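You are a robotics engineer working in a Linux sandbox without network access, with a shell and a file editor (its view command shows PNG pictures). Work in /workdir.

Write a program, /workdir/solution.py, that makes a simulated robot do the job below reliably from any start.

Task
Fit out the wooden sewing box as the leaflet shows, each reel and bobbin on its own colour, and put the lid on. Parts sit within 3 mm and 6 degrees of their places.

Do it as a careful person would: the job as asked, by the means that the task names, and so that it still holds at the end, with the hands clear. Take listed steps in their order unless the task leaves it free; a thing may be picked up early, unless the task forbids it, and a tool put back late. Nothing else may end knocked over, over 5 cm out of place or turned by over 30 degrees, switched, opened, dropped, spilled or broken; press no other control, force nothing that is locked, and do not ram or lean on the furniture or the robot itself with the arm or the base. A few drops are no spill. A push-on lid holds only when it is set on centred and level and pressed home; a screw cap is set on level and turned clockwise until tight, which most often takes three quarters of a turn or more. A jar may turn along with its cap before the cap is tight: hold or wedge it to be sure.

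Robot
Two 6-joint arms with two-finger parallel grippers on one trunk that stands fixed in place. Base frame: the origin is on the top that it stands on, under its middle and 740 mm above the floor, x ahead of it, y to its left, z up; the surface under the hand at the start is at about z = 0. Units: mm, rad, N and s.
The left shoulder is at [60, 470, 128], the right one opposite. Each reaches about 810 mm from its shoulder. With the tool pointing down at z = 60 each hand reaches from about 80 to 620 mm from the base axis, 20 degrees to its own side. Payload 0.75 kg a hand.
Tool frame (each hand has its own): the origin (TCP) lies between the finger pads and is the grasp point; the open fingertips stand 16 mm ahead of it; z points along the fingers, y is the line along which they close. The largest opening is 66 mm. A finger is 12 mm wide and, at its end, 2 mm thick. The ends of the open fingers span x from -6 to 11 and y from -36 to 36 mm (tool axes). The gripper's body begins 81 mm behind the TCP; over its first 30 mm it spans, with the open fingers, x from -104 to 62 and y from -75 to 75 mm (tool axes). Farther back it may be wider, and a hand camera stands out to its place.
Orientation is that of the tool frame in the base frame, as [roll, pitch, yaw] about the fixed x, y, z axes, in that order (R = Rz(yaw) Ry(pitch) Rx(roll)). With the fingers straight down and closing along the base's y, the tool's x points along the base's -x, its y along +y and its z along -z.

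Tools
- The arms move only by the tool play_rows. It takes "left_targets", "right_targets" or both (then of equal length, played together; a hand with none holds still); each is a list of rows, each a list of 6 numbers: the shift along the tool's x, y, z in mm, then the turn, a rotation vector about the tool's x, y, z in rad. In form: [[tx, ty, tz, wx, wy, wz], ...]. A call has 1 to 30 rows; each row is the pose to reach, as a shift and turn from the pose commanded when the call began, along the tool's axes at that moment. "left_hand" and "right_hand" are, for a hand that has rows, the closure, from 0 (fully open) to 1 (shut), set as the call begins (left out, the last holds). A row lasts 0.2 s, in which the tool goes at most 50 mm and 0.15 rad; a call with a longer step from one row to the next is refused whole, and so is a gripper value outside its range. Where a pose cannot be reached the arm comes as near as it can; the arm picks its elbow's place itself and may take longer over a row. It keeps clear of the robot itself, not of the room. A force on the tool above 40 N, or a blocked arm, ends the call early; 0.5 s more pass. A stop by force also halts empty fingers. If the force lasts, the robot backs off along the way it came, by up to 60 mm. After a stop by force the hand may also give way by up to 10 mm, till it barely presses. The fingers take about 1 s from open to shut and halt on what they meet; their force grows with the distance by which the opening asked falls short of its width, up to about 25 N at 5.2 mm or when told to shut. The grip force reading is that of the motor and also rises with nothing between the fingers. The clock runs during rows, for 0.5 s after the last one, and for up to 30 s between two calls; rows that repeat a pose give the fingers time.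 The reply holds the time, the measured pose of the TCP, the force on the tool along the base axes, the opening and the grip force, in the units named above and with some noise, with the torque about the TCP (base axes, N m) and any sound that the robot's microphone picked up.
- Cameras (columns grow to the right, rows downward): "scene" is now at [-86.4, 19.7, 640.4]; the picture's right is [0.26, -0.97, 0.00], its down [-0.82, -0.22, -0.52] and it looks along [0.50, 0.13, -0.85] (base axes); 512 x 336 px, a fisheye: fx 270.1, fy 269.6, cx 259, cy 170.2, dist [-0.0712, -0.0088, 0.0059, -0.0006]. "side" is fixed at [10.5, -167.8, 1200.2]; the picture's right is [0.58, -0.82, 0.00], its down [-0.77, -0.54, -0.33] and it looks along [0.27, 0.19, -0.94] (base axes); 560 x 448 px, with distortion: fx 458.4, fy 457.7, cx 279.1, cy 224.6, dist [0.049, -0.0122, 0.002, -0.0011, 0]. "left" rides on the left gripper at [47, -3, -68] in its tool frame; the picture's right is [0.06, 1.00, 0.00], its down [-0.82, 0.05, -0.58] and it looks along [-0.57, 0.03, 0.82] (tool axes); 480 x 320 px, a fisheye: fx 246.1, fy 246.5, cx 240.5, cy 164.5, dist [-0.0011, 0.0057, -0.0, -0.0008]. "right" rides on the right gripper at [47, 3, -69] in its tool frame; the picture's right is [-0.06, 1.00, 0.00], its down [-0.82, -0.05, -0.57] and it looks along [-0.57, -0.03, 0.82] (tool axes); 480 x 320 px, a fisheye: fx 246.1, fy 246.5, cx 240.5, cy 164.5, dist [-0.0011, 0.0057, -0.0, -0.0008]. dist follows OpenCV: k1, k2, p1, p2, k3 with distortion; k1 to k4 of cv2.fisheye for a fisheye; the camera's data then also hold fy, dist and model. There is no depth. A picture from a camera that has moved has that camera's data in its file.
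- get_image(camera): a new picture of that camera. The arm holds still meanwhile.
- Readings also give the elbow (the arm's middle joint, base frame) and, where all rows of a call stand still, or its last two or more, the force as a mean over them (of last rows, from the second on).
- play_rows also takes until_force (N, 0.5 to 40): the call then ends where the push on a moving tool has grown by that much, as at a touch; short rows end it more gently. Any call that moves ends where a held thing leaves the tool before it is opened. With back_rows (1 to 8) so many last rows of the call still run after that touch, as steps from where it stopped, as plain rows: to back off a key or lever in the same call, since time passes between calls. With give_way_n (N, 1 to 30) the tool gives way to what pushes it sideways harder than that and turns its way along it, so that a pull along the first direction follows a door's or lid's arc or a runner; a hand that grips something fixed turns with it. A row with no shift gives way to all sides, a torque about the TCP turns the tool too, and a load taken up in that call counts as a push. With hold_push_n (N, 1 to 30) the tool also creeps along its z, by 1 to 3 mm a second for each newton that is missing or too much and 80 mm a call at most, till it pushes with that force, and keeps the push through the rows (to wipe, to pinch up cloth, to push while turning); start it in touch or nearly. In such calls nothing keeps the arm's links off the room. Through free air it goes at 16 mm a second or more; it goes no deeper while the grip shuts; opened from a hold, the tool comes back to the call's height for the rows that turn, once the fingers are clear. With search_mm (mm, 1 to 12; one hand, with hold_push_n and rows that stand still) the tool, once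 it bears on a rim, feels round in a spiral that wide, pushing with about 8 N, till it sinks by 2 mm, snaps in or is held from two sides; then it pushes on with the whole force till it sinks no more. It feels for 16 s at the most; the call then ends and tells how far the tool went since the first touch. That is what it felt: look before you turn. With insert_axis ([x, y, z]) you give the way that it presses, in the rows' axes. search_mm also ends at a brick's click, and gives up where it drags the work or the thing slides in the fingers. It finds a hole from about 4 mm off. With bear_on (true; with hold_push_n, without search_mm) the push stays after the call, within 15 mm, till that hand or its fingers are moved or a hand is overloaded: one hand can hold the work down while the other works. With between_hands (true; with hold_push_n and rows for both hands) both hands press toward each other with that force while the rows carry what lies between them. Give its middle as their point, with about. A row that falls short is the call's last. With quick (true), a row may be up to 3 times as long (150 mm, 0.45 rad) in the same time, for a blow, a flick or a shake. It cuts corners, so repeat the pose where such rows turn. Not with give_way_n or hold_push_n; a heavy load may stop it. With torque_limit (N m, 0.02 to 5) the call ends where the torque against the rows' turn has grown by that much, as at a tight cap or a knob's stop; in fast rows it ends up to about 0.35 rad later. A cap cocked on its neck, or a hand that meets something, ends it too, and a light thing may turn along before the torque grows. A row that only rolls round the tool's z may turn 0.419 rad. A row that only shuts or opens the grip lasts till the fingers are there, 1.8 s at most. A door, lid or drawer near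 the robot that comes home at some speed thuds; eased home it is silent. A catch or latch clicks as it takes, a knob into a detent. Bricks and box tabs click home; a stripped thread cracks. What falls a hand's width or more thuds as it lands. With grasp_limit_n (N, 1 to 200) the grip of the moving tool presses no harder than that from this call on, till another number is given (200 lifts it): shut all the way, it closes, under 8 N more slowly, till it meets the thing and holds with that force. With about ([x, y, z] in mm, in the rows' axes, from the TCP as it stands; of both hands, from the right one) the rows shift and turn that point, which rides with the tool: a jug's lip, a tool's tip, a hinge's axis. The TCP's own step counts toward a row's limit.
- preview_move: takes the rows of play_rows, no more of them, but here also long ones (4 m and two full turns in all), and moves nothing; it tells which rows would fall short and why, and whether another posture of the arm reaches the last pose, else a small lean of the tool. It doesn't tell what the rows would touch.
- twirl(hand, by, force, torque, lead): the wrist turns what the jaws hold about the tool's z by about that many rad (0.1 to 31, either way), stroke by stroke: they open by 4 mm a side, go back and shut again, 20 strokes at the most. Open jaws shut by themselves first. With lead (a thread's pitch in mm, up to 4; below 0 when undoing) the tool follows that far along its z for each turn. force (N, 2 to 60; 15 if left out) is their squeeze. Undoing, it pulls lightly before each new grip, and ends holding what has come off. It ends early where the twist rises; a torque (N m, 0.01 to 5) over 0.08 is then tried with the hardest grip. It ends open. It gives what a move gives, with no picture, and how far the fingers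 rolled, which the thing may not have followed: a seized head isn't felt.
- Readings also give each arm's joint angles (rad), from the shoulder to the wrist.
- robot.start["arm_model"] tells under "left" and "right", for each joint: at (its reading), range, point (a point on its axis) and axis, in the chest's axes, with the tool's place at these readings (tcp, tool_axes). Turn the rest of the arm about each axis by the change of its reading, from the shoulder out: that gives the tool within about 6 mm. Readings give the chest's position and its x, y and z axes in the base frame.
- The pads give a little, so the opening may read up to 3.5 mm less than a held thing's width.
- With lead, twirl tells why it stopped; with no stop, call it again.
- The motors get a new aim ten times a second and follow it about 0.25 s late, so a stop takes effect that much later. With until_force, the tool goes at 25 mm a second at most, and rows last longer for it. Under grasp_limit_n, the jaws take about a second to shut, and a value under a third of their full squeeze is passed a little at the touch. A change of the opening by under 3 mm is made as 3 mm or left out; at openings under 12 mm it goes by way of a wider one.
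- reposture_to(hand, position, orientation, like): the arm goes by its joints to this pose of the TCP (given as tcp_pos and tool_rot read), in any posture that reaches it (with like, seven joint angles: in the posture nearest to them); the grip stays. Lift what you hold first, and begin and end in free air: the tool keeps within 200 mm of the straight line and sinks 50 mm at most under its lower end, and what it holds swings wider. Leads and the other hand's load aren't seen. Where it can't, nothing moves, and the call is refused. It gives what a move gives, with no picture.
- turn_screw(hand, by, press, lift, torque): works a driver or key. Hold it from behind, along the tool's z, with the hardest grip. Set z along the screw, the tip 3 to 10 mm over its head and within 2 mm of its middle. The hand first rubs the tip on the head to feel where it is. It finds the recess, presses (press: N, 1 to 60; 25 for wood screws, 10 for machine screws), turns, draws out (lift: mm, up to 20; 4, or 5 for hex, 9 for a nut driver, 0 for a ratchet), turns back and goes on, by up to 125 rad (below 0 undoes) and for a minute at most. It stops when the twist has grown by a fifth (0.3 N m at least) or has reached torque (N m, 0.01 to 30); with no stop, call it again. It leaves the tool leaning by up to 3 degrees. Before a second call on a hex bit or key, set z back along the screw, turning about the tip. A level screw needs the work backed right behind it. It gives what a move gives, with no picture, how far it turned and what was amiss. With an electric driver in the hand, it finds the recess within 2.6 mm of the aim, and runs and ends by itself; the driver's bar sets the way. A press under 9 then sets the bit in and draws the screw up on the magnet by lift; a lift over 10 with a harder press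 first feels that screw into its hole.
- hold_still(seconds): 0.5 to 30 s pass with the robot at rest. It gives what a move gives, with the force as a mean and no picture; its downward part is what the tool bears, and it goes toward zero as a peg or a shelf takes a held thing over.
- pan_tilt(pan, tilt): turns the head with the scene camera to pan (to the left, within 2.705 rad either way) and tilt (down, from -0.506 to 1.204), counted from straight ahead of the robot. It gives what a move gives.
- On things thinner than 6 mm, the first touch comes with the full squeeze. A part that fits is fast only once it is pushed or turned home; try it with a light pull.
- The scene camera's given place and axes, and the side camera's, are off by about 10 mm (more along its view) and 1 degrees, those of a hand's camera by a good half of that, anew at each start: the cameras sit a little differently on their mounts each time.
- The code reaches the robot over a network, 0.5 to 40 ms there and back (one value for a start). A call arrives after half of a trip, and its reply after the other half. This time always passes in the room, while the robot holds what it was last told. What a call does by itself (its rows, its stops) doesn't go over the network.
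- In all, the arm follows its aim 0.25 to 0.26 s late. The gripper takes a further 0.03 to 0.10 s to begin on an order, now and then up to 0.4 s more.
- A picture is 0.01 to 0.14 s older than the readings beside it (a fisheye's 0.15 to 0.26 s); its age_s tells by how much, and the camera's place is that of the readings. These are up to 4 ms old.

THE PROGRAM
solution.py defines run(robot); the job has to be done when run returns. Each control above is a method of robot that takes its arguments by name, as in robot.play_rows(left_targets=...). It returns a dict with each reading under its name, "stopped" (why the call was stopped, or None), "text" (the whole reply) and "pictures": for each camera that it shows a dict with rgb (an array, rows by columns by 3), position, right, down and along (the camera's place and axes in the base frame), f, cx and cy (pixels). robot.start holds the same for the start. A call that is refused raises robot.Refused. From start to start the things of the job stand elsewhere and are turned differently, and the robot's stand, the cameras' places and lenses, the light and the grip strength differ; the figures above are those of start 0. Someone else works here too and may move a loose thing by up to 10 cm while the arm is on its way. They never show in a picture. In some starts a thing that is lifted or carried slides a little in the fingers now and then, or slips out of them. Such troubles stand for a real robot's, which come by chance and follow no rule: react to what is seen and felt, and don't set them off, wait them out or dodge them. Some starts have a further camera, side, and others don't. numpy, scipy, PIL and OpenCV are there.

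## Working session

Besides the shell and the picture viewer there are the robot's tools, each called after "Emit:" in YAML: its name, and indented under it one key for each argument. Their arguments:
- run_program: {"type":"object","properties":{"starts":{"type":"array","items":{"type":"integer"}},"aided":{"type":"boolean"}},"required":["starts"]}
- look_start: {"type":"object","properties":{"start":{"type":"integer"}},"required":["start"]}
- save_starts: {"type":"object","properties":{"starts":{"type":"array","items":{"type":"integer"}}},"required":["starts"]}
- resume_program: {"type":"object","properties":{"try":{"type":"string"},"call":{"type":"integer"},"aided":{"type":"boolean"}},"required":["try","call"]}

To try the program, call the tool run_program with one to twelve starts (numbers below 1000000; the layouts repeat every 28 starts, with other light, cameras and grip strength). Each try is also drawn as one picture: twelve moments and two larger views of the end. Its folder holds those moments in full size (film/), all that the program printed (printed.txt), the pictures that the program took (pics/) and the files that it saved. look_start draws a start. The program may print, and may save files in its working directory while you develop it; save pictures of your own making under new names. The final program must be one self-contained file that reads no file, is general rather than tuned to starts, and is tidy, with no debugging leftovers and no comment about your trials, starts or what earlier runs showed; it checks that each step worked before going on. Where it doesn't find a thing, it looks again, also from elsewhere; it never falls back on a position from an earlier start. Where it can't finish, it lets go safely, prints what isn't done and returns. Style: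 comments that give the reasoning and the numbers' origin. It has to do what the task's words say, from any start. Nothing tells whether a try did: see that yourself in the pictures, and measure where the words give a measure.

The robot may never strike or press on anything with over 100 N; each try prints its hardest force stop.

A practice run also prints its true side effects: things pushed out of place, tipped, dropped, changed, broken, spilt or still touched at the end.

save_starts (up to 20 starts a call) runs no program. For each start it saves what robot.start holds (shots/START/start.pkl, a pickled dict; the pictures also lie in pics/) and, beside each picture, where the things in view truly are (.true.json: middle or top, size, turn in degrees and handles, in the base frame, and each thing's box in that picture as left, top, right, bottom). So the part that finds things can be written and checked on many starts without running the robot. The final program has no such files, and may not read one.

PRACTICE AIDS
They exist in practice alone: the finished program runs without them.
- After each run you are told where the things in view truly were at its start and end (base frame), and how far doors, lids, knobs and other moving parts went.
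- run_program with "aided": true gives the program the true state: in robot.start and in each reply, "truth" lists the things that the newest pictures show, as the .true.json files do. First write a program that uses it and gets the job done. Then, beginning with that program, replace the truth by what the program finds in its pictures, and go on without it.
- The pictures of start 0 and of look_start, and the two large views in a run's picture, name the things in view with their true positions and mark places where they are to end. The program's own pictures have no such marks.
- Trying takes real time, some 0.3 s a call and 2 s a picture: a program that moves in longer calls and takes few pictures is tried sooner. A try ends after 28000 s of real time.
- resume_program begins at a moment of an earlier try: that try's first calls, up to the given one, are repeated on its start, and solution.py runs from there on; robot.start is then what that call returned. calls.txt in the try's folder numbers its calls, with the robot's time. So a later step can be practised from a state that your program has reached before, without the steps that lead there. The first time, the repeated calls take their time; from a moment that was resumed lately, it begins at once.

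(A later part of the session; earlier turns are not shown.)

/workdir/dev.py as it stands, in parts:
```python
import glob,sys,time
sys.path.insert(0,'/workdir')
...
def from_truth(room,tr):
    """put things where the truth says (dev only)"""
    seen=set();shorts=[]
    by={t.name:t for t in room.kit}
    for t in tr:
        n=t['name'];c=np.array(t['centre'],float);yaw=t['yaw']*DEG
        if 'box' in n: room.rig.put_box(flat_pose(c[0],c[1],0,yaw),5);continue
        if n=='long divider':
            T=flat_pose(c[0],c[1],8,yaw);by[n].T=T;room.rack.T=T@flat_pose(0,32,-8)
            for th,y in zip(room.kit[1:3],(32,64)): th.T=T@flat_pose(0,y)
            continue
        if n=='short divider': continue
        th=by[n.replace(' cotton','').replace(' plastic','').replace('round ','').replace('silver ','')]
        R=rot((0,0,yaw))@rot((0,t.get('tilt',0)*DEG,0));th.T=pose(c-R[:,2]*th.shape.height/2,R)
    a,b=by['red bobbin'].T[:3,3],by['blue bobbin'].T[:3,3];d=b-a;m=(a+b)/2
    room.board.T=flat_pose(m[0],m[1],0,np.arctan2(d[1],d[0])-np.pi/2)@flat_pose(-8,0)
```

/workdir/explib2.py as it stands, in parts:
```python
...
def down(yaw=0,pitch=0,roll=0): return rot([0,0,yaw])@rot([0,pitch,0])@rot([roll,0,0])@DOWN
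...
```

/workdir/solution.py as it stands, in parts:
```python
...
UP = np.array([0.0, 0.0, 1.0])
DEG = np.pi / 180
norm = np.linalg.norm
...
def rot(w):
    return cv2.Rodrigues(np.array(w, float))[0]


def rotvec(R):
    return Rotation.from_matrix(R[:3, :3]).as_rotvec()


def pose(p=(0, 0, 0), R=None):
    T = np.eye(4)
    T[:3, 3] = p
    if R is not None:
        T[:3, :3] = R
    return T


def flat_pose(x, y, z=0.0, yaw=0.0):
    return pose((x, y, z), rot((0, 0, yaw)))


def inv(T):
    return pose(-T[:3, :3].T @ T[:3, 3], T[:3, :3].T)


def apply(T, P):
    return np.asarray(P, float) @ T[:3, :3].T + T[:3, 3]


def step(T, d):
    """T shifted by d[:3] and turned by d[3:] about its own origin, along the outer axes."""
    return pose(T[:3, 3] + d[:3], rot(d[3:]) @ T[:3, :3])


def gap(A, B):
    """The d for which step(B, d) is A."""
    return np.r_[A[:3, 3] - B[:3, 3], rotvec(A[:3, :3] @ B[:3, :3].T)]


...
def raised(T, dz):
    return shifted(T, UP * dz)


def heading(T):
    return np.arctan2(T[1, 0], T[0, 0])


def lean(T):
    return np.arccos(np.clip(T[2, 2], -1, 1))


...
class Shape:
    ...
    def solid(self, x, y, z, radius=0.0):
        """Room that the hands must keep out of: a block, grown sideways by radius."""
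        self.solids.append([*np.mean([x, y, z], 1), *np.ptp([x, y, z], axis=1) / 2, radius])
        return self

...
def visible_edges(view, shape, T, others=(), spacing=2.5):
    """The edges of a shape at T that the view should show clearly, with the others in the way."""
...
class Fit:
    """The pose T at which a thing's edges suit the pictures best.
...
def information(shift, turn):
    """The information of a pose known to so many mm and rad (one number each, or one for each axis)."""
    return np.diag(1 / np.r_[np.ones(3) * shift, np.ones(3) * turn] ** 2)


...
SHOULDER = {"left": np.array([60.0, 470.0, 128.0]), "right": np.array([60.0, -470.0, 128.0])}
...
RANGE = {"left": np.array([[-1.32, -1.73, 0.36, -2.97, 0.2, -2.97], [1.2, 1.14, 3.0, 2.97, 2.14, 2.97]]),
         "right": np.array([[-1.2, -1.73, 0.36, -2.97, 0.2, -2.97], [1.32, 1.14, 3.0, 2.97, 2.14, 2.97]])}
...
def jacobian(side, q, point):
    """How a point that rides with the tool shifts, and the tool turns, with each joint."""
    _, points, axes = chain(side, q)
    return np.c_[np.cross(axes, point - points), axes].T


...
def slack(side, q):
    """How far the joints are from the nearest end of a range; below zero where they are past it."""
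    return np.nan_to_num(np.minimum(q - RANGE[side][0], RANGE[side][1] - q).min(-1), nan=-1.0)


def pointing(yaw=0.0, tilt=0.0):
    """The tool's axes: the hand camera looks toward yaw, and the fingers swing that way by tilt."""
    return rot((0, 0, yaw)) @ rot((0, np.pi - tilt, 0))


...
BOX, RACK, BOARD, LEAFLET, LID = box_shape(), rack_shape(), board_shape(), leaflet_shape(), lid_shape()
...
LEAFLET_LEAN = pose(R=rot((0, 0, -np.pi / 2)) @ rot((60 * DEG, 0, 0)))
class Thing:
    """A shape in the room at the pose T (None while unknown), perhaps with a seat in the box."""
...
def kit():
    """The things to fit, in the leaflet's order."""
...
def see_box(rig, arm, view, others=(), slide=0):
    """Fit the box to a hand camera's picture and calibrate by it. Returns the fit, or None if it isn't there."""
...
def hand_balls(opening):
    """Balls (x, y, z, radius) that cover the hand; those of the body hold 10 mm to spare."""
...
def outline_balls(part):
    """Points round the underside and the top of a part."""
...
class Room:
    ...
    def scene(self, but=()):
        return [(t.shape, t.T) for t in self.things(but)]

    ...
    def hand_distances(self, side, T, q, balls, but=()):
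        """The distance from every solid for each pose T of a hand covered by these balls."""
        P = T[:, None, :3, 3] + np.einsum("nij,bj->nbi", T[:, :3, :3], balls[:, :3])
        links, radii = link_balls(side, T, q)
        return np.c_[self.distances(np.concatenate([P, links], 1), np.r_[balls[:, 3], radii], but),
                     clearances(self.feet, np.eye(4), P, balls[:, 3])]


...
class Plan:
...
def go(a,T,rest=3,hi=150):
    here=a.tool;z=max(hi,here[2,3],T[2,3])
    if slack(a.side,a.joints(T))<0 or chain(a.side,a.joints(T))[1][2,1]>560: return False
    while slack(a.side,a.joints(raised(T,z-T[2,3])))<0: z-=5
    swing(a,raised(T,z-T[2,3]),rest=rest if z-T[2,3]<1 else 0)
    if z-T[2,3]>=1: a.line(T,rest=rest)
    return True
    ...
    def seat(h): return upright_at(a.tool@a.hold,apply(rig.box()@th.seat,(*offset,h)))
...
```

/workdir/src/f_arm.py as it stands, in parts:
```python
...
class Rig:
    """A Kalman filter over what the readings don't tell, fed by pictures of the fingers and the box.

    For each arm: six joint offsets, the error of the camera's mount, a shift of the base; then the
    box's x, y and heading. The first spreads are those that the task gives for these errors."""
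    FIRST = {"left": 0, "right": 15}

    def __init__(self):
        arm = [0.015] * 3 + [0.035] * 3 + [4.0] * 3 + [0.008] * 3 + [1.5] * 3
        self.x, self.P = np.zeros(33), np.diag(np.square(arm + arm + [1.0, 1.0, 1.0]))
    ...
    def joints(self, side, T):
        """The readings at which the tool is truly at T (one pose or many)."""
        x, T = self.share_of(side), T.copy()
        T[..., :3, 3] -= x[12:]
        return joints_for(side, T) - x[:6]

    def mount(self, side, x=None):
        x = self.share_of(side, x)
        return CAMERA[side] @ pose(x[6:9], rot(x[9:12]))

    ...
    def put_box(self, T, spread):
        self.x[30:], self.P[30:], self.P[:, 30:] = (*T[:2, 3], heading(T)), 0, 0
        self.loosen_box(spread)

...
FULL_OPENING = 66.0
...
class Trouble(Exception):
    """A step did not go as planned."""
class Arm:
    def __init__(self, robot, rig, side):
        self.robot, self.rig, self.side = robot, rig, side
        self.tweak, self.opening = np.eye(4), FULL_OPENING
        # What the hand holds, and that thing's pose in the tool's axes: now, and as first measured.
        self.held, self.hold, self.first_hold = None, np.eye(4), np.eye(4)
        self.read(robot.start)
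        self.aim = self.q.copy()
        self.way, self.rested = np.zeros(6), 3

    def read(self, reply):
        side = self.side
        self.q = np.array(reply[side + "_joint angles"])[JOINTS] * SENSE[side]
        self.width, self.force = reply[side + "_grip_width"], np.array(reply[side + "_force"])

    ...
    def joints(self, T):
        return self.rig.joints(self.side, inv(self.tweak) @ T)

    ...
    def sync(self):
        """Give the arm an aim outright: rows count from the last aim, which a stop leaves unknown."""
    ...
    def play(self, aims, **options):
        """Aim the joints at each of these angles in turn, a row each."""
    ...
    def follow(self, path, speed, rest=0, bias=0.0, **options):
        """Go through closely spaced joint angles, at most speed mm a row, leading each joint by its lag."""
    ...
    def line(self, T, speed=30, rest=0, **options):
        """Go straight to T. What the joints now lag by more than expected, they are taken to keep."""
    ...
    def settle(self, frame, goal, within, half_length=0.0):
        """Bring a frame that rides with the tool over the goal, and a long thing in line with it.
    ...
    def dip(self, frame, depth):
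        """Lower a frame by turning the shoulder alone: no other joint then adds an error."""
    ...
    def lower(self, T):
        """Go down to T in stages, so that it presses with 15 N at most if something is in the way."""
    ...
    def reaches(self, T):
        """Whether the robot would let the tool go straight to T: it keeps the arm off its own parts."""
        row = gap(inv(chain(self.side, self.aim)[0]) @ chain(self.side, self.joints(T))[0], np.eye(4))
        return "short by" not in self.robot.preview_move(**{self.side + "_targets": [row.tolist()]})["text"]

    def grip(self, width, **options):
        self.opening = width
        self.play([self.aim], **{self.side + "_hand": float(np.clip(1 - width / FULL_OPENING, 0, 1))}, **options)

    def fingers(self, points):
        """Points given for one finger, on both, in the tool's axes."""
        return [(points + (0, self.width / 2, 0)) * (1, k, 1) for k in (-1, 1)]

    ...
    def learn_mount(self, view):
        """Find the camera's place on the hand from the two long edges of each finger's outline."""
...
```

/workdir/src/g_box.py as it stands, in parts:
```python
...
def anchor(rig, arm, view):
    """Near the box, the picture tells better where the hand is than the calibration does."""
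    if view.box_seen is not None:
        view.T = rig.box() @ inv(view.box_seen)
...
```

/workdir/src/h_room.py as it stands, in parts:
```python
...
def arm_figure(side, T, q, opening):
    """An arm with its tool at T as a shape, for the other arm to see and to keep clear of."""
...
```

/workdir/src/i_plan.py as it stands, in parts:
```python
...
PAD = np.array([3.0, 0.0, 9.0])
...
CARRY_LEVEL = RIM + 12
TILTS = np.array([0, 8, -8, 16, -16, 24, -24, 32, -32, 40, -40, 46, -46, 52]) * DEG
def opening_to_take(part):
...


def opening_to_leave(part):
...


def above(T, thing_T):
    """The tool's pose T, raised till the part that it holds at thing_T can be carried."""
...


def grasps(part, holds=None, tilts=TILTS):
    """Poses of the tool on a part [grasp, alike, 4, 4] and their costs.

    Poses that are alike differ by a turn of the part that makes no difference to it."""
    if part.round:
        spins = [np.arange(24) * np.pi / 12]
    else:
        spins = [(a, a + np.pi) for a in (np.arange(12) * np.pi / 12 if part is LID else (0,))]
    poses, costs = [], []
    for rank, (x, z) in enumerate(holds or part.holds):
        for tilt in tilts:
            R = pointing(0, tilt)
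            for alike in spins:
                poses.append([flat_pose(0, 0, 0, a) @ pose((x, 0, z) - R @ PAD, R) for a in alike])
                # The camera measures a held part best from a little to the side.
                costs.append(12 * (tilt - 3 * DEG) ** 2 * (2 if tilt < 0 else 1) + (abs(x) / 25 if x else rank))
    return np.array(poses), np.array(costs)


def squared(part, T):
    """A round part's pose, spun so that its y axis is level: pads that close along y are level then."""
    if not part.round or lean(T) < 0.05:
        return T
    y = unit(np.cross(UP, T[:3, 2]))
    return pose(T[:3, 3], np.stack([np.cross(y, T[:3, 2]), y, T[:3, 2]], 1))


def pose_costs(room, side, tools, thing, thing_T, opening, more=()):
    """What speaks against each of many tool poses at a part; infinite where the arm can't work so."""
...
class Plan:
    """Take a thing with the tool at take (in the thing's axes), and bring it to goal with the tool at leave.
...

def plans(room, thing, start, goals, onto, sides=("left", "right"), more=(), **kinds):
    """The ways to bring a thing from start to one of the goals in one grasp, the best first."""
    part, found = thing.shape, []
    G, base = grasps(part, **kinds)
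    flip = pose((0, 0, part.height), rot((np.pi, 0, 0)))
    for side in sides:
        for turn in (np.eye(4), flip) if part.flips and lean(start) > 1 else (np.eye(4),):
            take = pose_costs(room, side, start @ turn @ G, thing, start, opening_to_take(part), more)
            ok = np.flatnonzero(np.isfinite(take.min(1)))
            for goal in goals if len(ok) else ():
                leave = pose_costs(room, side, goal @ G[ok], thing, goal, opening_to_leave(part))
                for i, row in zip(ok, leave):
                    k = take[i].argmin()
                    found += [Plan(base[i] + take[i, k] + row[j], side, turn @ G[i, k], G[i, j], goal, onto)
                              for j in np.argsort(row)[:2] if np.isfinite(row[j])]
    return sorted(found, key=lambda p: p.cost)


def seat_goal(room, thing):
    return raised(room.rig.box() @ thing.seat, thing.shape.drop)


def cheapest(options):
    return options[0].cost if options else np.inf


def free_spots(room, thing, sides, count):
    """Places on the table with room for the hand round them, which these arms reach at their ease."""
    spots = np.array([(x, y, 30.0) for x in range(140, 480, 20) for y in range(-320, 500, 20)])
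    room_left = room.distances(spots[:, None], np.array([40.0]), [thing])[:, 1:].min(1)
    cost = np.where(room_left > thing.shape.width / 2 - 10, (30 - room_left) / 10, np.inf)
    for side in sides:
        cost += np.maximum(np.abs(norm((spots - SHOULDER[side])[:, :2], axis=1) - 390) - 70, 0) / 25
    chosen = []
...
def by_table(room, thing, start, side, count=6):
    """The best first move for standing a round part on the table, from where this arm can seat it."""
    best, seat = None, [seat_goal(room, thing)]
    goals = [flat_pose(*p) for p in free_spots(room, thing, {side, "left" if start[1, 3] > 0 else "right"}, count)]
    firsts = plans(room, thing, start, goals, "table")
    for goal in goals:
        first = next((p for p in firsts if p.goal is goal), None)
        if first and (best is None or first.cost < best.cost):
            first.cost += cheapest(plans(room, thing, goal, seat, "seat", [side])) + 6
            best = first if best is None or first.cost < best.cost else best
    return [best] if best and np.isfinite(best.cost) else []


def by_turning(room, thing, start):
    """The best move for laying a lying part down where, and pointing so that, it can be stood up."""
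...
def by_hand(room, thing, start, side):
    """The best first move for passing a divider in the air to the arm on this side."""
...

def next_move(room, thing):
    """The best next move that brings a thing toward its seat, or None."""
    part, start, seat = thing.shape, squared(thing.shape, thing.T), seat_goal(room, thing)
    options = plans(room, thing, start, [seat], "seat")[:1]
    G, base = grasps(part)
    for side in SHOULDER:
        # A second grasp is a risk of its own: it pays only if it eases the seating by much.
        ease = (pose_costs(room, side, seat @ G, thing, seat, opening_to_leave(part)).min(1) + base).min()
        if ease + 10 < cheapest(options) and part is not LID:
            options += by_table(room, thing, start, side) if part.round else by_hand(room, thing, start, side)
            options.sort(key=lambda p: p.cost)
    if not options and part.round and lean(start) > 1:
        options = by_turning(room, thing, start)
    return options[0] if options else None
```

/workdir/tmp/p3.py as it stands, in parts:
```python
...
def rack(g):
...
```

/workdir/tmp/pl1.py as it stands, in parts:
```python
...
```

```bash
cd /workdir; python - <<'E'
s=open('src/i_plan.py').read()
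def rep(a,b):
    global s
    assert s.count(a)>=1,a
    s=s.replace(a,b)
a=s.index("def grasps(part");b=s.index("def squared(")
s=s[:a]+'''def grasps(part, holds=None, tilts=TILTS, shallow=False):
    """Poses of the tool on a part [grasp, alike, 4, 4] and their costs.

    Poses that are alike differ by a turn of the part that makes no difference to it.
    A shallow grasp, 4 mm nearer to the tips, keeps them off the table under a lying part."""
    if part.round:
        spins = [np.arange(24) * np.pi / 12]
    else:
        spins = [(a, a + np.pi) for a in (np.arange(12) * np.pi / 12 if part is LID else (0,))]
    poses, costs = [], []
    for rank, (x, z) in enumerate(holds or part.holds):
        for tilt in tilts:
            R = pointing(0, tilt)
            G = pose((x, 0, z) - R @ (PAD + 4 * UP * shallow), R)
            poses += [[flat_pose(0, 0, 0, a) @ G for a in alike] for alike in spins]
            # The camera measures a held part best from a little to the side.
            costs += [12 * (tilt - 3 * DEG) ** 2 * (2 if tilt < 0 else 1) + (abs(x) / 25 if x else rank)] * len(spins)
    return np.array(poses), np.array(costs)


'''+s[b:]
a=s.index("def plans(");b=s.index("def cheapest(")
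s=s[:a]+'''def plans(room, thing, start, goals, onto, sides=("left", "right"), more=(), **kinds):
    """The ways to bring a thing from start to one of the goals in one grasp, the best first."""
    part, found, lying = thing.shape, [], lean(start) > 1
    G, base = grasps(part, shallow=lying and part.width < 25, **kinds)
    flip = pose((0, 0, part.height), rot((np.pi, 0, 0)))
    for side in sides:
        for turn in (np.eye(4), flip) if part.flips and lying else (np.eye(4),):
            take = pose_costs(room, side, start @ turn @ G, thing, start, opening_to_take(part), more)
            ok = np.flatnonzero(np.isfinite(take.min(1)))
            for goal in goals if len(ok) else ():
                leave = pose_costs(room, side, goal @ G[ok], thing, goal, opening_to_leave(part))
                if onto == "seat":
                    leave += base[ok, None] + 40 * lean(goal) + 2 * (goal[2, 3] - thing.seat[2, 3] - part.drop)
                else:
                    leave += base[ok, None] / 4
                for i, row in zip(ok, leave):
                    k = take[i].argmin()
                    found += [Plan(take[i, k] + row[j], side, turn @ G[i, k], G[i, j], goal, onto)
                              for j in np.argsort(row)[:2] if np.isfinite(row[j])]
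    return sorted(found, key=lambda p: p.cost)


def seat_goals(room, thing):
    """Where a thing may be let go in the box."""
    goals = [raised(room.rig.box() @ thing.seat, thing.shape.drop)]
    if thing.shape.width > 40:
        # A wide part leaves the fingers little room. If need be it is let go 4 mm higher, or leaning.
        goals += [raised(goals[0], 4) @ pose(R=rot(np.array(w) * 5 * DEG))
                  for w in ((0, 0, 0), (1, 1, 0), (1, -1, 0), (-1, 1, 0), (-1, -1, 0))]
    return goals


'''+s[b:]
rep("best, seat = None, [seat_goal(room, thing)]","best, seat = None, seat_goals(room, thing)")
rep("[seat_goal(room, thing)]","seat_goals(room, thing)")
a=s.index("def next_move(")
s=s[:a]+'''def next_move(room, thing):
    """The best next move that brings a thing toward its seat, or None."""
    part, start, seats = thing.shape, squared(thing.shape, thing.T), seat_goals(room, thing)
    options = plans(room, thing, start, seats, "seat")[:1] if lean(start) < 1 else []
    G, base = grasps(part)
    ease = {side: min((pose_costs(room, side, seat @ G, thing, seat, opening_to_leave(part)).min(1) + base).min()
                      + 10 * (seat is not seats[0]) for seat in seats) for side in SHOULDER}
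    for side in sorted(ease, key=ease.get):
        # A second grasp is a risk of its own: it pays only if it eases the seating by much.
        if ease[side] + 10 < cheapest(options) and part is not LID:
            options += by_table(room, thing, start, side) if part.round else by_hand(room, thing, start, side)
            options.sort(key=lambda p: p.cost)
    if not options and part.round and lean(start) > 1:
        options = by_turning(room, thing, start)
    return options[0] if options else None


'''
open('src/i_plan.py','w').write(s)
E
cat > src/j_worker.py <<'E'
# ----------------------------------------------------------------------------------------------
# Moving the hands about and measuring with their cameras
# ----------------------------------------------------------------------------------------------
PARK = {"left": pose((320, 420, 240), pointing()), "right": pose((320, -420, 240), pointing())}


def camera_pose(target, azimuth, slant, distance):
    """The tool's pose for a look at target: toward azimuth, slant off the vertical, from that far.

    The camera looks 35 degrees off the fingers; the target comes 12 degrees off its axis, clear of them."""
    R = pointing(azimuth, slant - 23 * DEG)
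    ray = np.array([np.cos(azimuth) * np.sin(slant), np.sin(azimuth) * np.sin(slant), -np.cos(slant)])
    return pose(target - ray * distance - R @ (47, 0, -68.5), R)


def bearing(side, point):
    return np.arctan2(point[1] - SHOULDER[side][1], point[0] - SHOULDER[side][0])


def spacing_for(shape):
    return 1.3 if getattr(shape, "round", False) else 2.5


def in_axes(R, info):
    """An information matrix for a thing's own axes R, along the room's axes."""
    R = np.kron(np.eye(2), R[:3, :3])
    return R @ info @ R.T


class Worker:
    def __init__(self, robot):
        self.robot, self.rig = robot, Rig()
        self.room = Room(self.rig)
        self.arms = {side: Arm(robot, self.rig, side) for side in SHOULDER}

    def other(self, arm):
        return self.arms["left" if arm.side == "right" else "right"]

    def figure(self, arm):
        return arm_figure(arm.side, arm.tool, arm.q, arm.width)

    def clearance(self, arm, T, q):
        """The least distance of the arm and its load from anything, for each pose T with joints q."""
        balls = hand_balls(arm.width)
        if arm.held:
            load = outline_balls(arm.held.shape)
            balls = np.vstack([balls, np.c_[apply(arm.hold, load[:, :3]), load[:, 3]]])
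        return self.room.hand_distances(arm.side, T, q, balls, [arm.held], [self.figure(self.other(arm))]).min(1)

    def route(self, arm, T):
        """The joints' way to T, arched as high as it takes to keep 8 mm from everything; or None."""
        end, s = self.rig.joints(arm.side, T), np.linspace(0, 1, 41)[:, None]
        low, high = np.minimum(RANGE[arm.side][0], arm.q), np.maximum(RANGE[arm.side][1], arm.q)
        arches = [(0, 0), (0.06, 0), (0, 0.12), (0.12, 0.12), (0.25, -0.15), (0, 0.35), (0.25, 0.3), (0.5, -0.35), (0.55, 0)]
        for steep in (1.5, 6):
            for shoulder, elbow in arches:
                arch = np.minimum(1, steep * np.sin(np.pi * s)) * (0, -shoulder, -elbow, 0, shoulder + elbow, 0)
                path = np.clip(arm.q + s * (end - arm.q) + arch, low, high)
                if np.isfinite(path).all():
                    tools = np.array([self.rig.tool(arm.side, q) for q in path])
                    d = self.clearance(arm, tools, path)
                    gone = np.r_[0, np.cumsum(norm(np.diff(tools[:, :3, 3], axis=0), axis=1))]
                    # Where the way begins or ends closer than that, it only has to gain room from there.
                    if (d > np.minimum(8, np.minimum(d[0] + gone / 10, d[-1] + (gone[-1] - gone) / 10) - 1)).all():
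                        return path
        return None

    def travel(self, arm, T, rest=3, **options):
        path = self.route(arm, T)
        if path is None:
            raise Trouble("there is no clear way for the " + arm.side + " arm")
        arm.tweak = np.eye(4)
        arm.follow(path, 42, rest, **options)
        self.carry(arm)

    def carry(self, arm):
        if arm.held:
            arm.held.T = arm.tool @ arm.hold

    def rise(self, arm, rest=0):
        """Lift the hand straight up, till it and its load are over the box's rim."""
        lowest = min(apply(arm.tool, PAD)[2] - 9, (arm.tool @ arm.hold)[2, 3] if arm.held else np.inf)
        lift = CARRY_LEVEL - lowest
        while lift > 3 and slack(arm.side, arm.joints(raised(arm.tool, lift))) < -0.02:
            lift -= 3
        if lift > 3:
            arm.line(raised(arm.tool, lift), 25, rest)
        self.carry(arm)

    def park(self, arm):
        if norm(arm.tool[:3, 3] - PARK[arm.side][:3, 3]) > 40:
            self.rise(arm)
            self.travel(arm, PARK[arm.side], 0)

    def go_and_look(self, arm, poses):
        """A picture from the first of these tool poses that the arm can get to, or None."""
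        self.rise(arm)
        poses = np.array(poses)
        q = self.rig.joints(arm.side, poses)
        ok = np.flatnonzero(slack(arm.side, q) > 0.04)
        for i in ok[self.clearance(arm, poses[ok], q[ok]) > 18][:4] if len(ok) else ():
            try:
                self.travel(arm, poses[i])
                return self.look(arm)
            except Trouble:
                continue
        return None

    def look(self, arm, slide=0):
        """A picture, placed by the box if enough of that is in it."""
        view = arm.look()
        self.carry(arm)
        view.others = [self.figure(self.other(arm))]
        view.box_fit = see_box(self.rig, arm, view, self.room.scene([self.room.box]) + view.others, slide)
        return view

    def fit(self, thing, views, guess, prior, reaches, begin=None):
        others, shape = self.room.scene([thing]), thing.shape
        return Fit(lambda T: [visible_edges(v, shape, T, others + v.others, spacing_for(shape)) for v in views],
                   guess, prior, reaches, begin)

    def slid(self, thing, view, guess, reach):
        """The guess, slid across the picture by up to reach mm to where the thing's edges suit best."""
        edges = visible_edges(view, thing.shape, guess, self.room.scene([thing]) + view.others, spacing_for(thing.shape))
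        pixels = min(reach * view.f / norm(guess[:3, 3] - view.T[:3, 3]), 30)
        return edges.slid(guess, round(pixels)) if len(edges) > 10 else guess

    def refit(self, thing, views, spread):
        """Measure a thing at rest anew, within some spread (mm) of where it was. Returns whether it is there."""
        tipped = 0.05 < lean(thing.T) < 1.4
        turn = (0.08, 0.08, 0.05) if tipped else (0.012, 0.012, 0.05) if lean(thing.T) < 1 else (0.04, 0.04, 0.15)
        prior = information((spread, spread, 2), turn)
        fits = [self.fit(thing, views, thing.T, prior, (4, 3, 2), begin)
                for begin in (thing.T, self.slid(thing, views[-1], thing.T, 1.5 * spread))]
        fit = max(fits, key=lambda f: f.share)
        note("refit", thing.name, fit.count, fit.share, gap(fit.T, thing.T)[:3])
        if fit.count < 15 or fit.share < 0.35:
            return False
        thing.T = fit.T
        return True

    def measure_load(self, arm, helper=None, fresh=False):
        """Look at what the hand holds. Returns the pictures; the helper's shows a long thing from the side."""
        thing, eyes = arm.held, [arm, helper] if helper else [arm]
        views = [self.look(eye) for eye in eyes]
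        for eye, view in zip(eyes, views):
            anchor(self.rig, eye, view)
        tool = views[0].T @ inv(self.rig.mount(arm.side))
        guess = tool @ arm.first_hold
        # The pads fix the thing along their y; along x and z, and about y, it can slip.
        close = information((1.5, 0.6, 1.5), (0.02, 0.02, 0.01)) if fresh else information((0.4, 0.3, 0.4), 0.006)
        kept = self.fit(thing, views, guess, in_axes(tool, close), (4, 3, 2))
        loose = in_axes(tool, information((4, 0.6, 4), (0.03, 0.12, 0.01)))
        begins = [guess, self.slid(thing, views[-1], guess, 8), raised(guess, -5)]
        moved = max((self.fit(thing, views, guess, loose, (8, 5, 3, 2), T) for T in begins), key=lambda f: f.share)
        slipped = moved.share > kept.share + 0.12
        fit = moved if slipped else kept
        note("load", kept.count, kept.share, moved.share, gap(inv(tool) @ fit.T, arm.first_hold), "w", arm.width)
        if arm.width < thing.shape.width - 5 or arm.width < 1.2 or fit.share < 0.2:
            raise Trouble("the " + thing.name + " is no longer in the hand")
        arm.hold = inv(tool) @ fit.T
        if fresh or slipped or helper:
            arm.first_hold = arm.hold
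        self.carry(arm)
        return views


E
cat > src/l_job.py <<'E'
# ----------------------------------------------------------------------------------------------
# The job
# ----------------------------------------------------------------------------------------------
# Where to aim, in mm off the seat, if a part doesn't go in: what the pictures say may be off a little.
PROBES = [(0, 0), (0, 0), (0.8, 0.8), (-0.8, -0.8), (0.8, -0.8), (-0.8, 0.8), (0, 0), (1.6, 0), (-1.6, 0), (0, 1.6), (0, -1.6)]


class Job(Finder):
    def approach(self, arm, thing, plan, more=()):
        """Bring the open hand over a thing and look again. Returns whether the plan still suits."""
        part, start = thing.shape, squared(thing.shape, thing.T)
        target = start @ plan.take
        try:
            self.rise(arm)
            self.travel(arm, above(target, start), **arm.opened(opening_to_take(part)))
            if not arm.reaches(target):
                raise Trouble("the hand would come too near to the robot")
        except Trouble:
            self.room.refused.append((arm.side, target))
            raise
        thing.T = start
        view = self.look(arm)
        if not self.refit(thing, [view], 7):
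            thing.T = None
            return False
        self.refresh(view, thing)
        before, now = (pose_costs(self.room, arm.side, T @ plan.take, thing, T, opening_to_take(part), more)
                       for T in (start, thing.T))
        return np.isfinite(now) and now < before + 6

    def grasp(self, arm, thing, plan):
        """Go down round the thing, shut the fingers, and check that they hold it."""
        part = thing.shape
        arm.line(raised(thing.T @ plan.take, 3), 20, 3)
        self.refit(thing, [self.look(arm)], 2)
        target = thing.T @ plan.take
        arm.line(target, 10, 1)
        arm.settle(np.eye(4), target, 1.0)
        off = gap(arm.tool, target)[:3]
        arm.grip(0)
        note("grasp", off, arm.width)
        if not part.width - 4.5 < arm.width < part.width + 2 or arm.width < 1.2:
            self.let_go(arm, opening_to_take(part))
            raise Trouble("the fingers missed the " + thing.name)
        # The pads centre the thing. From here on its axes are those in which it will be left.
        hold = inv(arm.tool) @ thing.T
        hold[1, 3] -= (hold @ plan.take)[1, 3]
        arm.held, thing.seated = thing, False
        arm.hold = arm.first_hold = hold @ plan.take @ inv(plan.leave)

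    def let_go(self, arm, opening):
        self.carry(arm)
        arm.grip(opening)
        arm.held = None
        self.rise(arm, 3)

    def post_helper(self, arm):
        """Bring the other hand's camera to where it sees the held thing from the side."""
        helper, T = self.other(arm), self.rig.box() @ arm.held.seat
        target, toward = T[:3, 3] * (1, 1, 0) + UP * 80, bearing(helper.side, T[:3, 3])
        options = [(3 * abs(np.cos(azimuth - heading(T))) ** 2 + abs(turn) / 2 + distance / 100 - 2 * slant, azimuth, slant, distance)
                   for turn in np.arange(-6, 7) * 0.25 for azimuth in [toward + turn]
                   for slant in np.array([50, 60, 68]) * DEG for distance in (230, 270, 320)]
        helper.grip(FULL_OPENING)
        view = self.go_and_look(helper, [camera_pose(target, *option[1:]) for option in sorted(options)])
        return helper if view else None

    def height(self, arm, helper=None):
        """Measure the held thing against the box. Returns how far it is above its seat."""
        views = self.measure_load(arm, helper)
        if not any(view.box_fit for view in views):
            self.find_box_again(arm)
        off = inv(self.rig.box() @ arm.held.seat) @ arm.held.T
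        note("off", off[:3, 3], rotvec(off) / DEG, [v.box_fit and (v.box_fit.count, round(v.box_fit.share, 2)) for v in views], arm.force)
        return off[2, 3]

    def insert(self, arm, goal):
        """Fit the held thing in its seat, ending at goal (in the seat's axes), and let go."""
        thing, part = arm.held, arm.held.shape
        (top, inside), end = part.entry, goal[2, 3]

        def at(height, aside=(0, 0)):
            return self.rig.box() @ thing.seat @ pose((*aside, height), goal[:3, :3])

        self.travel(arm, above(at(end) @ inv(arm.hold), at(end)))
        helper = None if part.round else self.post_helper(arm)
        self.height(arm, helper)
        for aside in PROBES:
            arm.line(at(max(top, end) + 4, aside) @ inv(arm.hold), 15, 3)
            height = self.height(arm, helper)
            # The shoulder's arc leads inward, so the dip begins that much farther out.
            arc = jacobian(arm.side, arm.q, thing.T[:3, 3])[:, 1]
            drift = arc * (height - max((top + inside) / 2, end)) / -arc[2]
            arm.settle(arm.hold, step(at(0, aside), -drift), 0.4, part.half_length)
            arm.dip(arm.hold, height - max(inside - 4, end - (0.5 if end else 4)))
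            height = self.height(arm, helper)
            if inside > height > end + 1.5:
                arm.lower(at(end - 0.5) @ inv(arm.hold))
                height = self.height(arm, helper)
                top, inside = (height, height - 4) if height > end + 3 else (top, inside)
            if height < (end + 3 if end + 3 < part.entry[1] else max(inside, end + 1)):
                return self.let_go(arm, opening_to_leave(part))
        raise Trouble("the " + thing.name + " would not go in")

    def set_down(self, arm, goal):
        """Stand or lay the held thing on the table; going 2 mm too low makes sure that it is down."""
        thing = arm.held
        self.travel(arm, above(goal @ inv(arm.hold), goal))
        self.measure_load(arm)
        if not arm.reaches(goal @ inv(arm.hold)):
            raise Trouble("the hand would come too near to the robot")
        arm.line(raised(goal, 10) @ inv(arm.hold), 20, 1)
        arm.lower(raised(goal, -2) @ inv(arm.hold))
        self.let_go(arm, thing.shape.width + 12)
        thing.T = goal

    def hand_over(self, giver, goal):
        """Pass the held thing to the other hand. Returns that hand's plan."""
        thing, taker = giver.held, self.other(giver)
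        self.travel(giver, goal @ inv(giver.hold))
        self.measure_load(giver)
        more = [self.figure(giver)]
        options = plans(self.room, thing, thing.T, seat_goals(self.room, thing), "seat", [taker.side], more)
        if not options or not self.approach(taker, thing, options[0], more):
            raise Trouble("the other hand can't take the " + thing.name)
        self.grasp(taker, thing, options[0])
        giver.grip(opening_to_take(thing.shape))
        giver.held = None
        giver.line(giver.tool @ pose((0, 0, -50)), 20)
        self.park(giver)
        return options[0]

    def move(self, thing, plan):
        """Carry out one plan."""
        arm = self.arms[plan.side]
        box = self.rig.box()
        self.park(self.other(arm))
        if not self.approach(arm, thing, plan):
            return
        self.grasp(arm, thing, plan)
        self.rise(arm, 3)
        self.measure_load(arm, fresh=True)
        if plan.onto == "table":
            return self.set_down(arm, plan.goal)
        if plan.onto == "hand":
            plan, arm, box = self.hand_over(arm, plan.goal), self.other(arm), self.rig.box()
        goal = inv(box @ thing.seat) @ plan.goal
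        self.insert(arm, goal if thing.shape.width > 40 else raised(np.eye(4), thing.shape.drop))
        thing.seated = True
        self.inspect(arm, thing)
E
python - <<'E'
s=open('/workdir/src/f_arm.py').read()
a=s.index("    def grip(self, width");b=s.index("    def fingers(self")
s=s[:a]+'''    def opened(self, width):
        """The argument that sets the fingers' opening in a move."""
        return {self.side + "_hand": float(np.clip(1 - width / FULL_OPENING, 0, 1))}

    def grip(self, width):
        self.play([self.aim], **self.opened(width))

'''+s[b:]
s=s.replace("self.tweak, self.opening = np.eye(4), FULL_OPENING","self.tweak = np.eye(4)")
open('/workdir/src/f_arm.py','w').write(s)
E
cat > src/k_find.py <<'E'
class Finder(Worker):
    def refresh(self, view, but):
        pass

    def find_box_again(self, arm):
        note("box not seen")

    def inspect(self, arm, thing):
        self.room.things()
        view = self.look(arm)
        thing.seated = False
        self.refit(thing, [view], 2)
        off = inv(self.rig.box() @ thing.seat) @ thing.T
        note("left", off[:3, 3], rotvec(off) / DEG)
        thing.seated = True


E
cat > devhead.py <<'E'
import pickle,time,sys
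import numpy as np
np.set_printoptions(suppress=True,linewidth=200,precision=1)
LOG=[];TAG=[''];NOTES=[]
def note(*a):
    s=' '.join('%.2f'%x if isinstance(x,(float,np.floating)) else str(x).replace('np.float64','') for x in a);NOTES.append('%3d '%len(LOG)+s)
E
cat > devtail.py <<'E'

_look=Arm.look
def look_logged(a):
    real=a.robot
    class F:
        def get_image(s,camera): s.o=real.get_image(camera=camera);return s.o
        def play_rows(s,**k): return real.play_rows(**k)
    f=a.robot=F()
    try: v=_look(a)
    finally: a.robot=real
    p=dict(f.o['pictures'][a.side]);p['rgb']=cv2.imencode('.jpg',p['rgb'],[1,97,cv2.IMWRITE_JPEG_SAMPLING_FACTOR,cv2.IMWRITE_JPEG_SAMPLING_FACTOR_444])[1]
    J=JOB[0]
    LOG.append(dict(side=a.side,pic=p,tag=TAG[0],q=a.q,aim=a.aim,width=a.width,x=a.rig.x.copy(),tweak=a.tweak,force=a.force,truth=f.o.get('truth'),hold=a.hold,held=a.held and a.held.name,
        things=[(t.name,t.T) for t in (J.room.rack,J.room.board,J.room.leaflet,*J.room.kit)],other=(J.other(a).q,J.other(a).width)));return v
Arm.look=look_logged;JOB=[]
_init=Worker.__init__
def init_logged(s,robot): _init(s,robot);JOB.append(s)
Worker.__init__=init_logged
def from_truth(room,tr):
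    by={t.name:t for t in room.kit}
    for t in tr:
        n=t['name'];c=np.array(t['centre'],float);yaw=t['yaw']*DEG
        if 'box' in n: room.rig.put_box(flat_pose(c[0],c[1],0,yaw),5);continue
        if n=='long divider':
            T=flat_pose(c[0],c[1],8,yaw);by[n].T=T;room.rack.T=T@flat_pose(0,32,-8)
            for th,y in zip(room.kit[1:3],(32,64)): th.T=T@flat_pose(0,y)
            continue
        if n=='short divider': continue
        th=by[n.replace(' cotton','').replace(' plastic','').replace('round ','').replace('silver ','')]
        R=rot((0,0,yaw))@rot((0,t.get('tilt',0)*DEG,0));th.T=pose(c-R[:,2]*th.shape.height/2,R)
    a,b=by['red bobbin'].T[:3,3],by['blue bobbin'].T[:3,3];d=b-a;m=(a+b)/2
    room.board.T=flat_pose(m[0],m[1],0,np.arctan2(d[1],d[0])-np.pi/2)@flat_pose(-8,0)
_run=globals().get('run')
def run(robot):
    t0=time.process_time()
    try: (globals().get('run2') or _run)(robot)
    finally:
        pickle.dump(dict(log=LOG,start=robot.start),open('log.pkl','wb'));open('notes.txt','w').write('\n'.join(NOTES)+'\n');print('cpu',round(time.process_time()-t0),'pictures',len(LOG))
E
cat > exp4.py <<'E'
def run2(robot):
    J=Job(robot);room=J.room;from_truth(room,robot.start['truth'])
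    room.leaflet.T=flat_pose(525,50)@LEAFLET_LEAN;room.kit[-1].T=flat_pose(359,-400,0,64.9*DEG)
    room.walls['left']=Thing('wall',Shape().solid((-900,900),(0,300),(0,900)));room.walls['left'].T=flat_pose(0,620)
    for a in J.arms.values(): a.sync();J.travel(a,PARK[a.side]);a.learn_mount(a.look())
    for a in J.arms.values():
        p=apply(J.rig.box(),(0,0,30))
        for i,(daz,el,dist) in enumerate(((0,30,280),(.8,25,260),(-.8,25,260),(0,50,300),(1.6,20,230),(-1.6,20,230))):
            try: J.travel(a,camera_pose(p,bearing(a.side,p)+daz,el*DEG,dist));J.look(a,30 if i<3 else 0)
            except Trouble as e: note(e)
        J.park(a)
    for th in room.kit:
        if 'bobbin' in th.name or 'reel' in th.name and 'red' not in th.name or th.name=='needle case': continue
        TAG[0]=th.name
        for k in range(3):
            p=next_move(room,th)
            if p is None: note(th.name,'no plan');break
            note('==',th.name,p.side,p.onto,p.cost)
            try: J.move(th,p)
            except Trouble as e:
                note('TROUBLE',e);print(th.name,e)
                if any(a.held for a in J.arms.values()): return
            if th.seated or th.T is None: break
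    for a in J.arms.values(): J.park(a)
E
cat > build <<'E'
#!/bin/bash
cd /workdir; cat devhead.py src/[a-y]_*.py $1 devtail.py > solution.py; python -c "import ast;ast.parse(open('solution.py').read())"; python -m pyflakes solution.py 2>/dev/null | grep -v "imported but\|redefinition"
E
chmod +x build; ./build exp4.py; sed -i 's/^import glob,sys,time/import glob,sys,time\ndef note(*a): pass/' dev.py; ./py tmp/pl1.py 3 7 13 16
```

```text
3 r3/0 r1/-8 r1/0 l0/0 l4/-32 l3/-24 l0/0 l4/0 l3/0 l3/0 l3/0 l15/-16 l1/-8 NONE l20/-32>t>l12/-16 r0/0 13
7 r4/-16 r5/-16 r3/-16 l1/-8 l2/-8 l3/-16 l1/-16 l4/0 l5/0 l5/-16 l3/0 l22/0>t>r16/-16 l22/46>t>l4/-32 r8/-32 l17/-16 r1/-16 11
13 r3/0 r9/-24 r1/-8 l3/-24 l0/0 l0/0 l4/-24 l3/0 l5/8 l3/0 l4/0 l13/-16 l1/-16 l3/-16 l30/-32 r1/-16 6
16 r3/-8 r1/-8 r1/0 l1/0 l0/0 l0/0 l1/-16 l3/0 l3/0 l3/0 l3/0 l13/-16 l14/-52>t>l0/-8 l1/0 l12/-16 r0/0 10
```

Emit:
run_program:
  starts: [0]
  aided: true

```text
start 0: the program ran to its end; ended at 205 s after 158 calls; force stops 0; side effects: divider is still touched; picture: runs/017_start0/film.png
truly, at the start (base frame, mm): wooden sewing box middle [238.0, 85.0, 34.0], turned -5.0 degrees; long divider middle [296.0, -140.0, 30.0], turned -13.0 degrees; short divider middle [303.0, -109.0, 30.0], turned -13.0 degrees; short divider middle [310.0, -78.0, 30.0], turned -13.0 degrees; red cotton reel middle [151.0, 360.0, 22.0], turned -7.0 degrees; red plastic bobbin middle [354.0, 265.0, 21.0], turned -90.0 degrees; blue cotton reel middle [444.0, 389.0, 30.0], turned 32.0 degrees; blue plastic bobbin middle [354.0, 445.0, 21.0], turned -90.0 degrees; green cotton reel middle [229.0, 552.0, 22.0], turned -65.0 degrees; green plastic bobbin middle [354.0, 385.0, 21.0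], turned -90.0 degrees; yellow cotton reel middle [560.0, 431.0, 22.0], turned 176.0 degrees; yellow plastic bobbin middle [354.0, 325.0, 21.0], turned -90.0 degrees; pincushion middle [282.0, 443.0, 26.0], turned -90.0 degrees; round tape measure middle [471.0, -34.0, 11.0], turned 32.0 degrees; silver thimble middle [292.0, 556.0, 11.0], turned -156.0 degrees; needle case middle [440.0, 257.0, 33.0], turned 51.0 degrees
truly, at the end (base frame, mm): wooden sewing box middle [238.0, 85.0, 34.0], turned -5.0 degrees; long divider middle [238.0, 85.0, 32.0], turned 175.0 degrees; short divider middle [194.0, 89.0, 32.0], turned -95.0 degrees; short divider middle [283.0, 81.0, 81.0], turned 84.0 degrees; red cotton reel middle [151.0, 360.0, 22.0], turned -7.0 degrees; red plastic bobbin middle [354.0, 265.0, 21.0], turned -90.0 degrees; blue cotton reel middle [444.0, 389.0, 30.0], turned 32.0 degrees; blue plastic bobbin middle [354.0, 445.0, 21.0], turned -90.0 degrees; green cotton reel middle [229.0, 552.0, 22.0], turned -65.0 degrees; green plastic bobbin middle [354.0, 385.0, 21.0], turned -90.0 degrees; yellow cotton reel middle [560.0, 431.0, 22.0], turned 176.0 degrees; yellow plastic bobbin middle [354.0, 325.0, 21.0], turned -90.0 degrees; pincushion middle [282.0, 443.0, 26.0], turned -90.0 degrees; round tape measure middle [471.0, -34.0, 11.0], turned 32.0 degrees; silver thimble middle [292.0, 556.0, 11.0], turned -156.0 degrees; needle case middle [440.0, 257.0, 33.0], turned 51.0 degrees
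short divider the pose is out of reach
cpu 15 pictures 54
```

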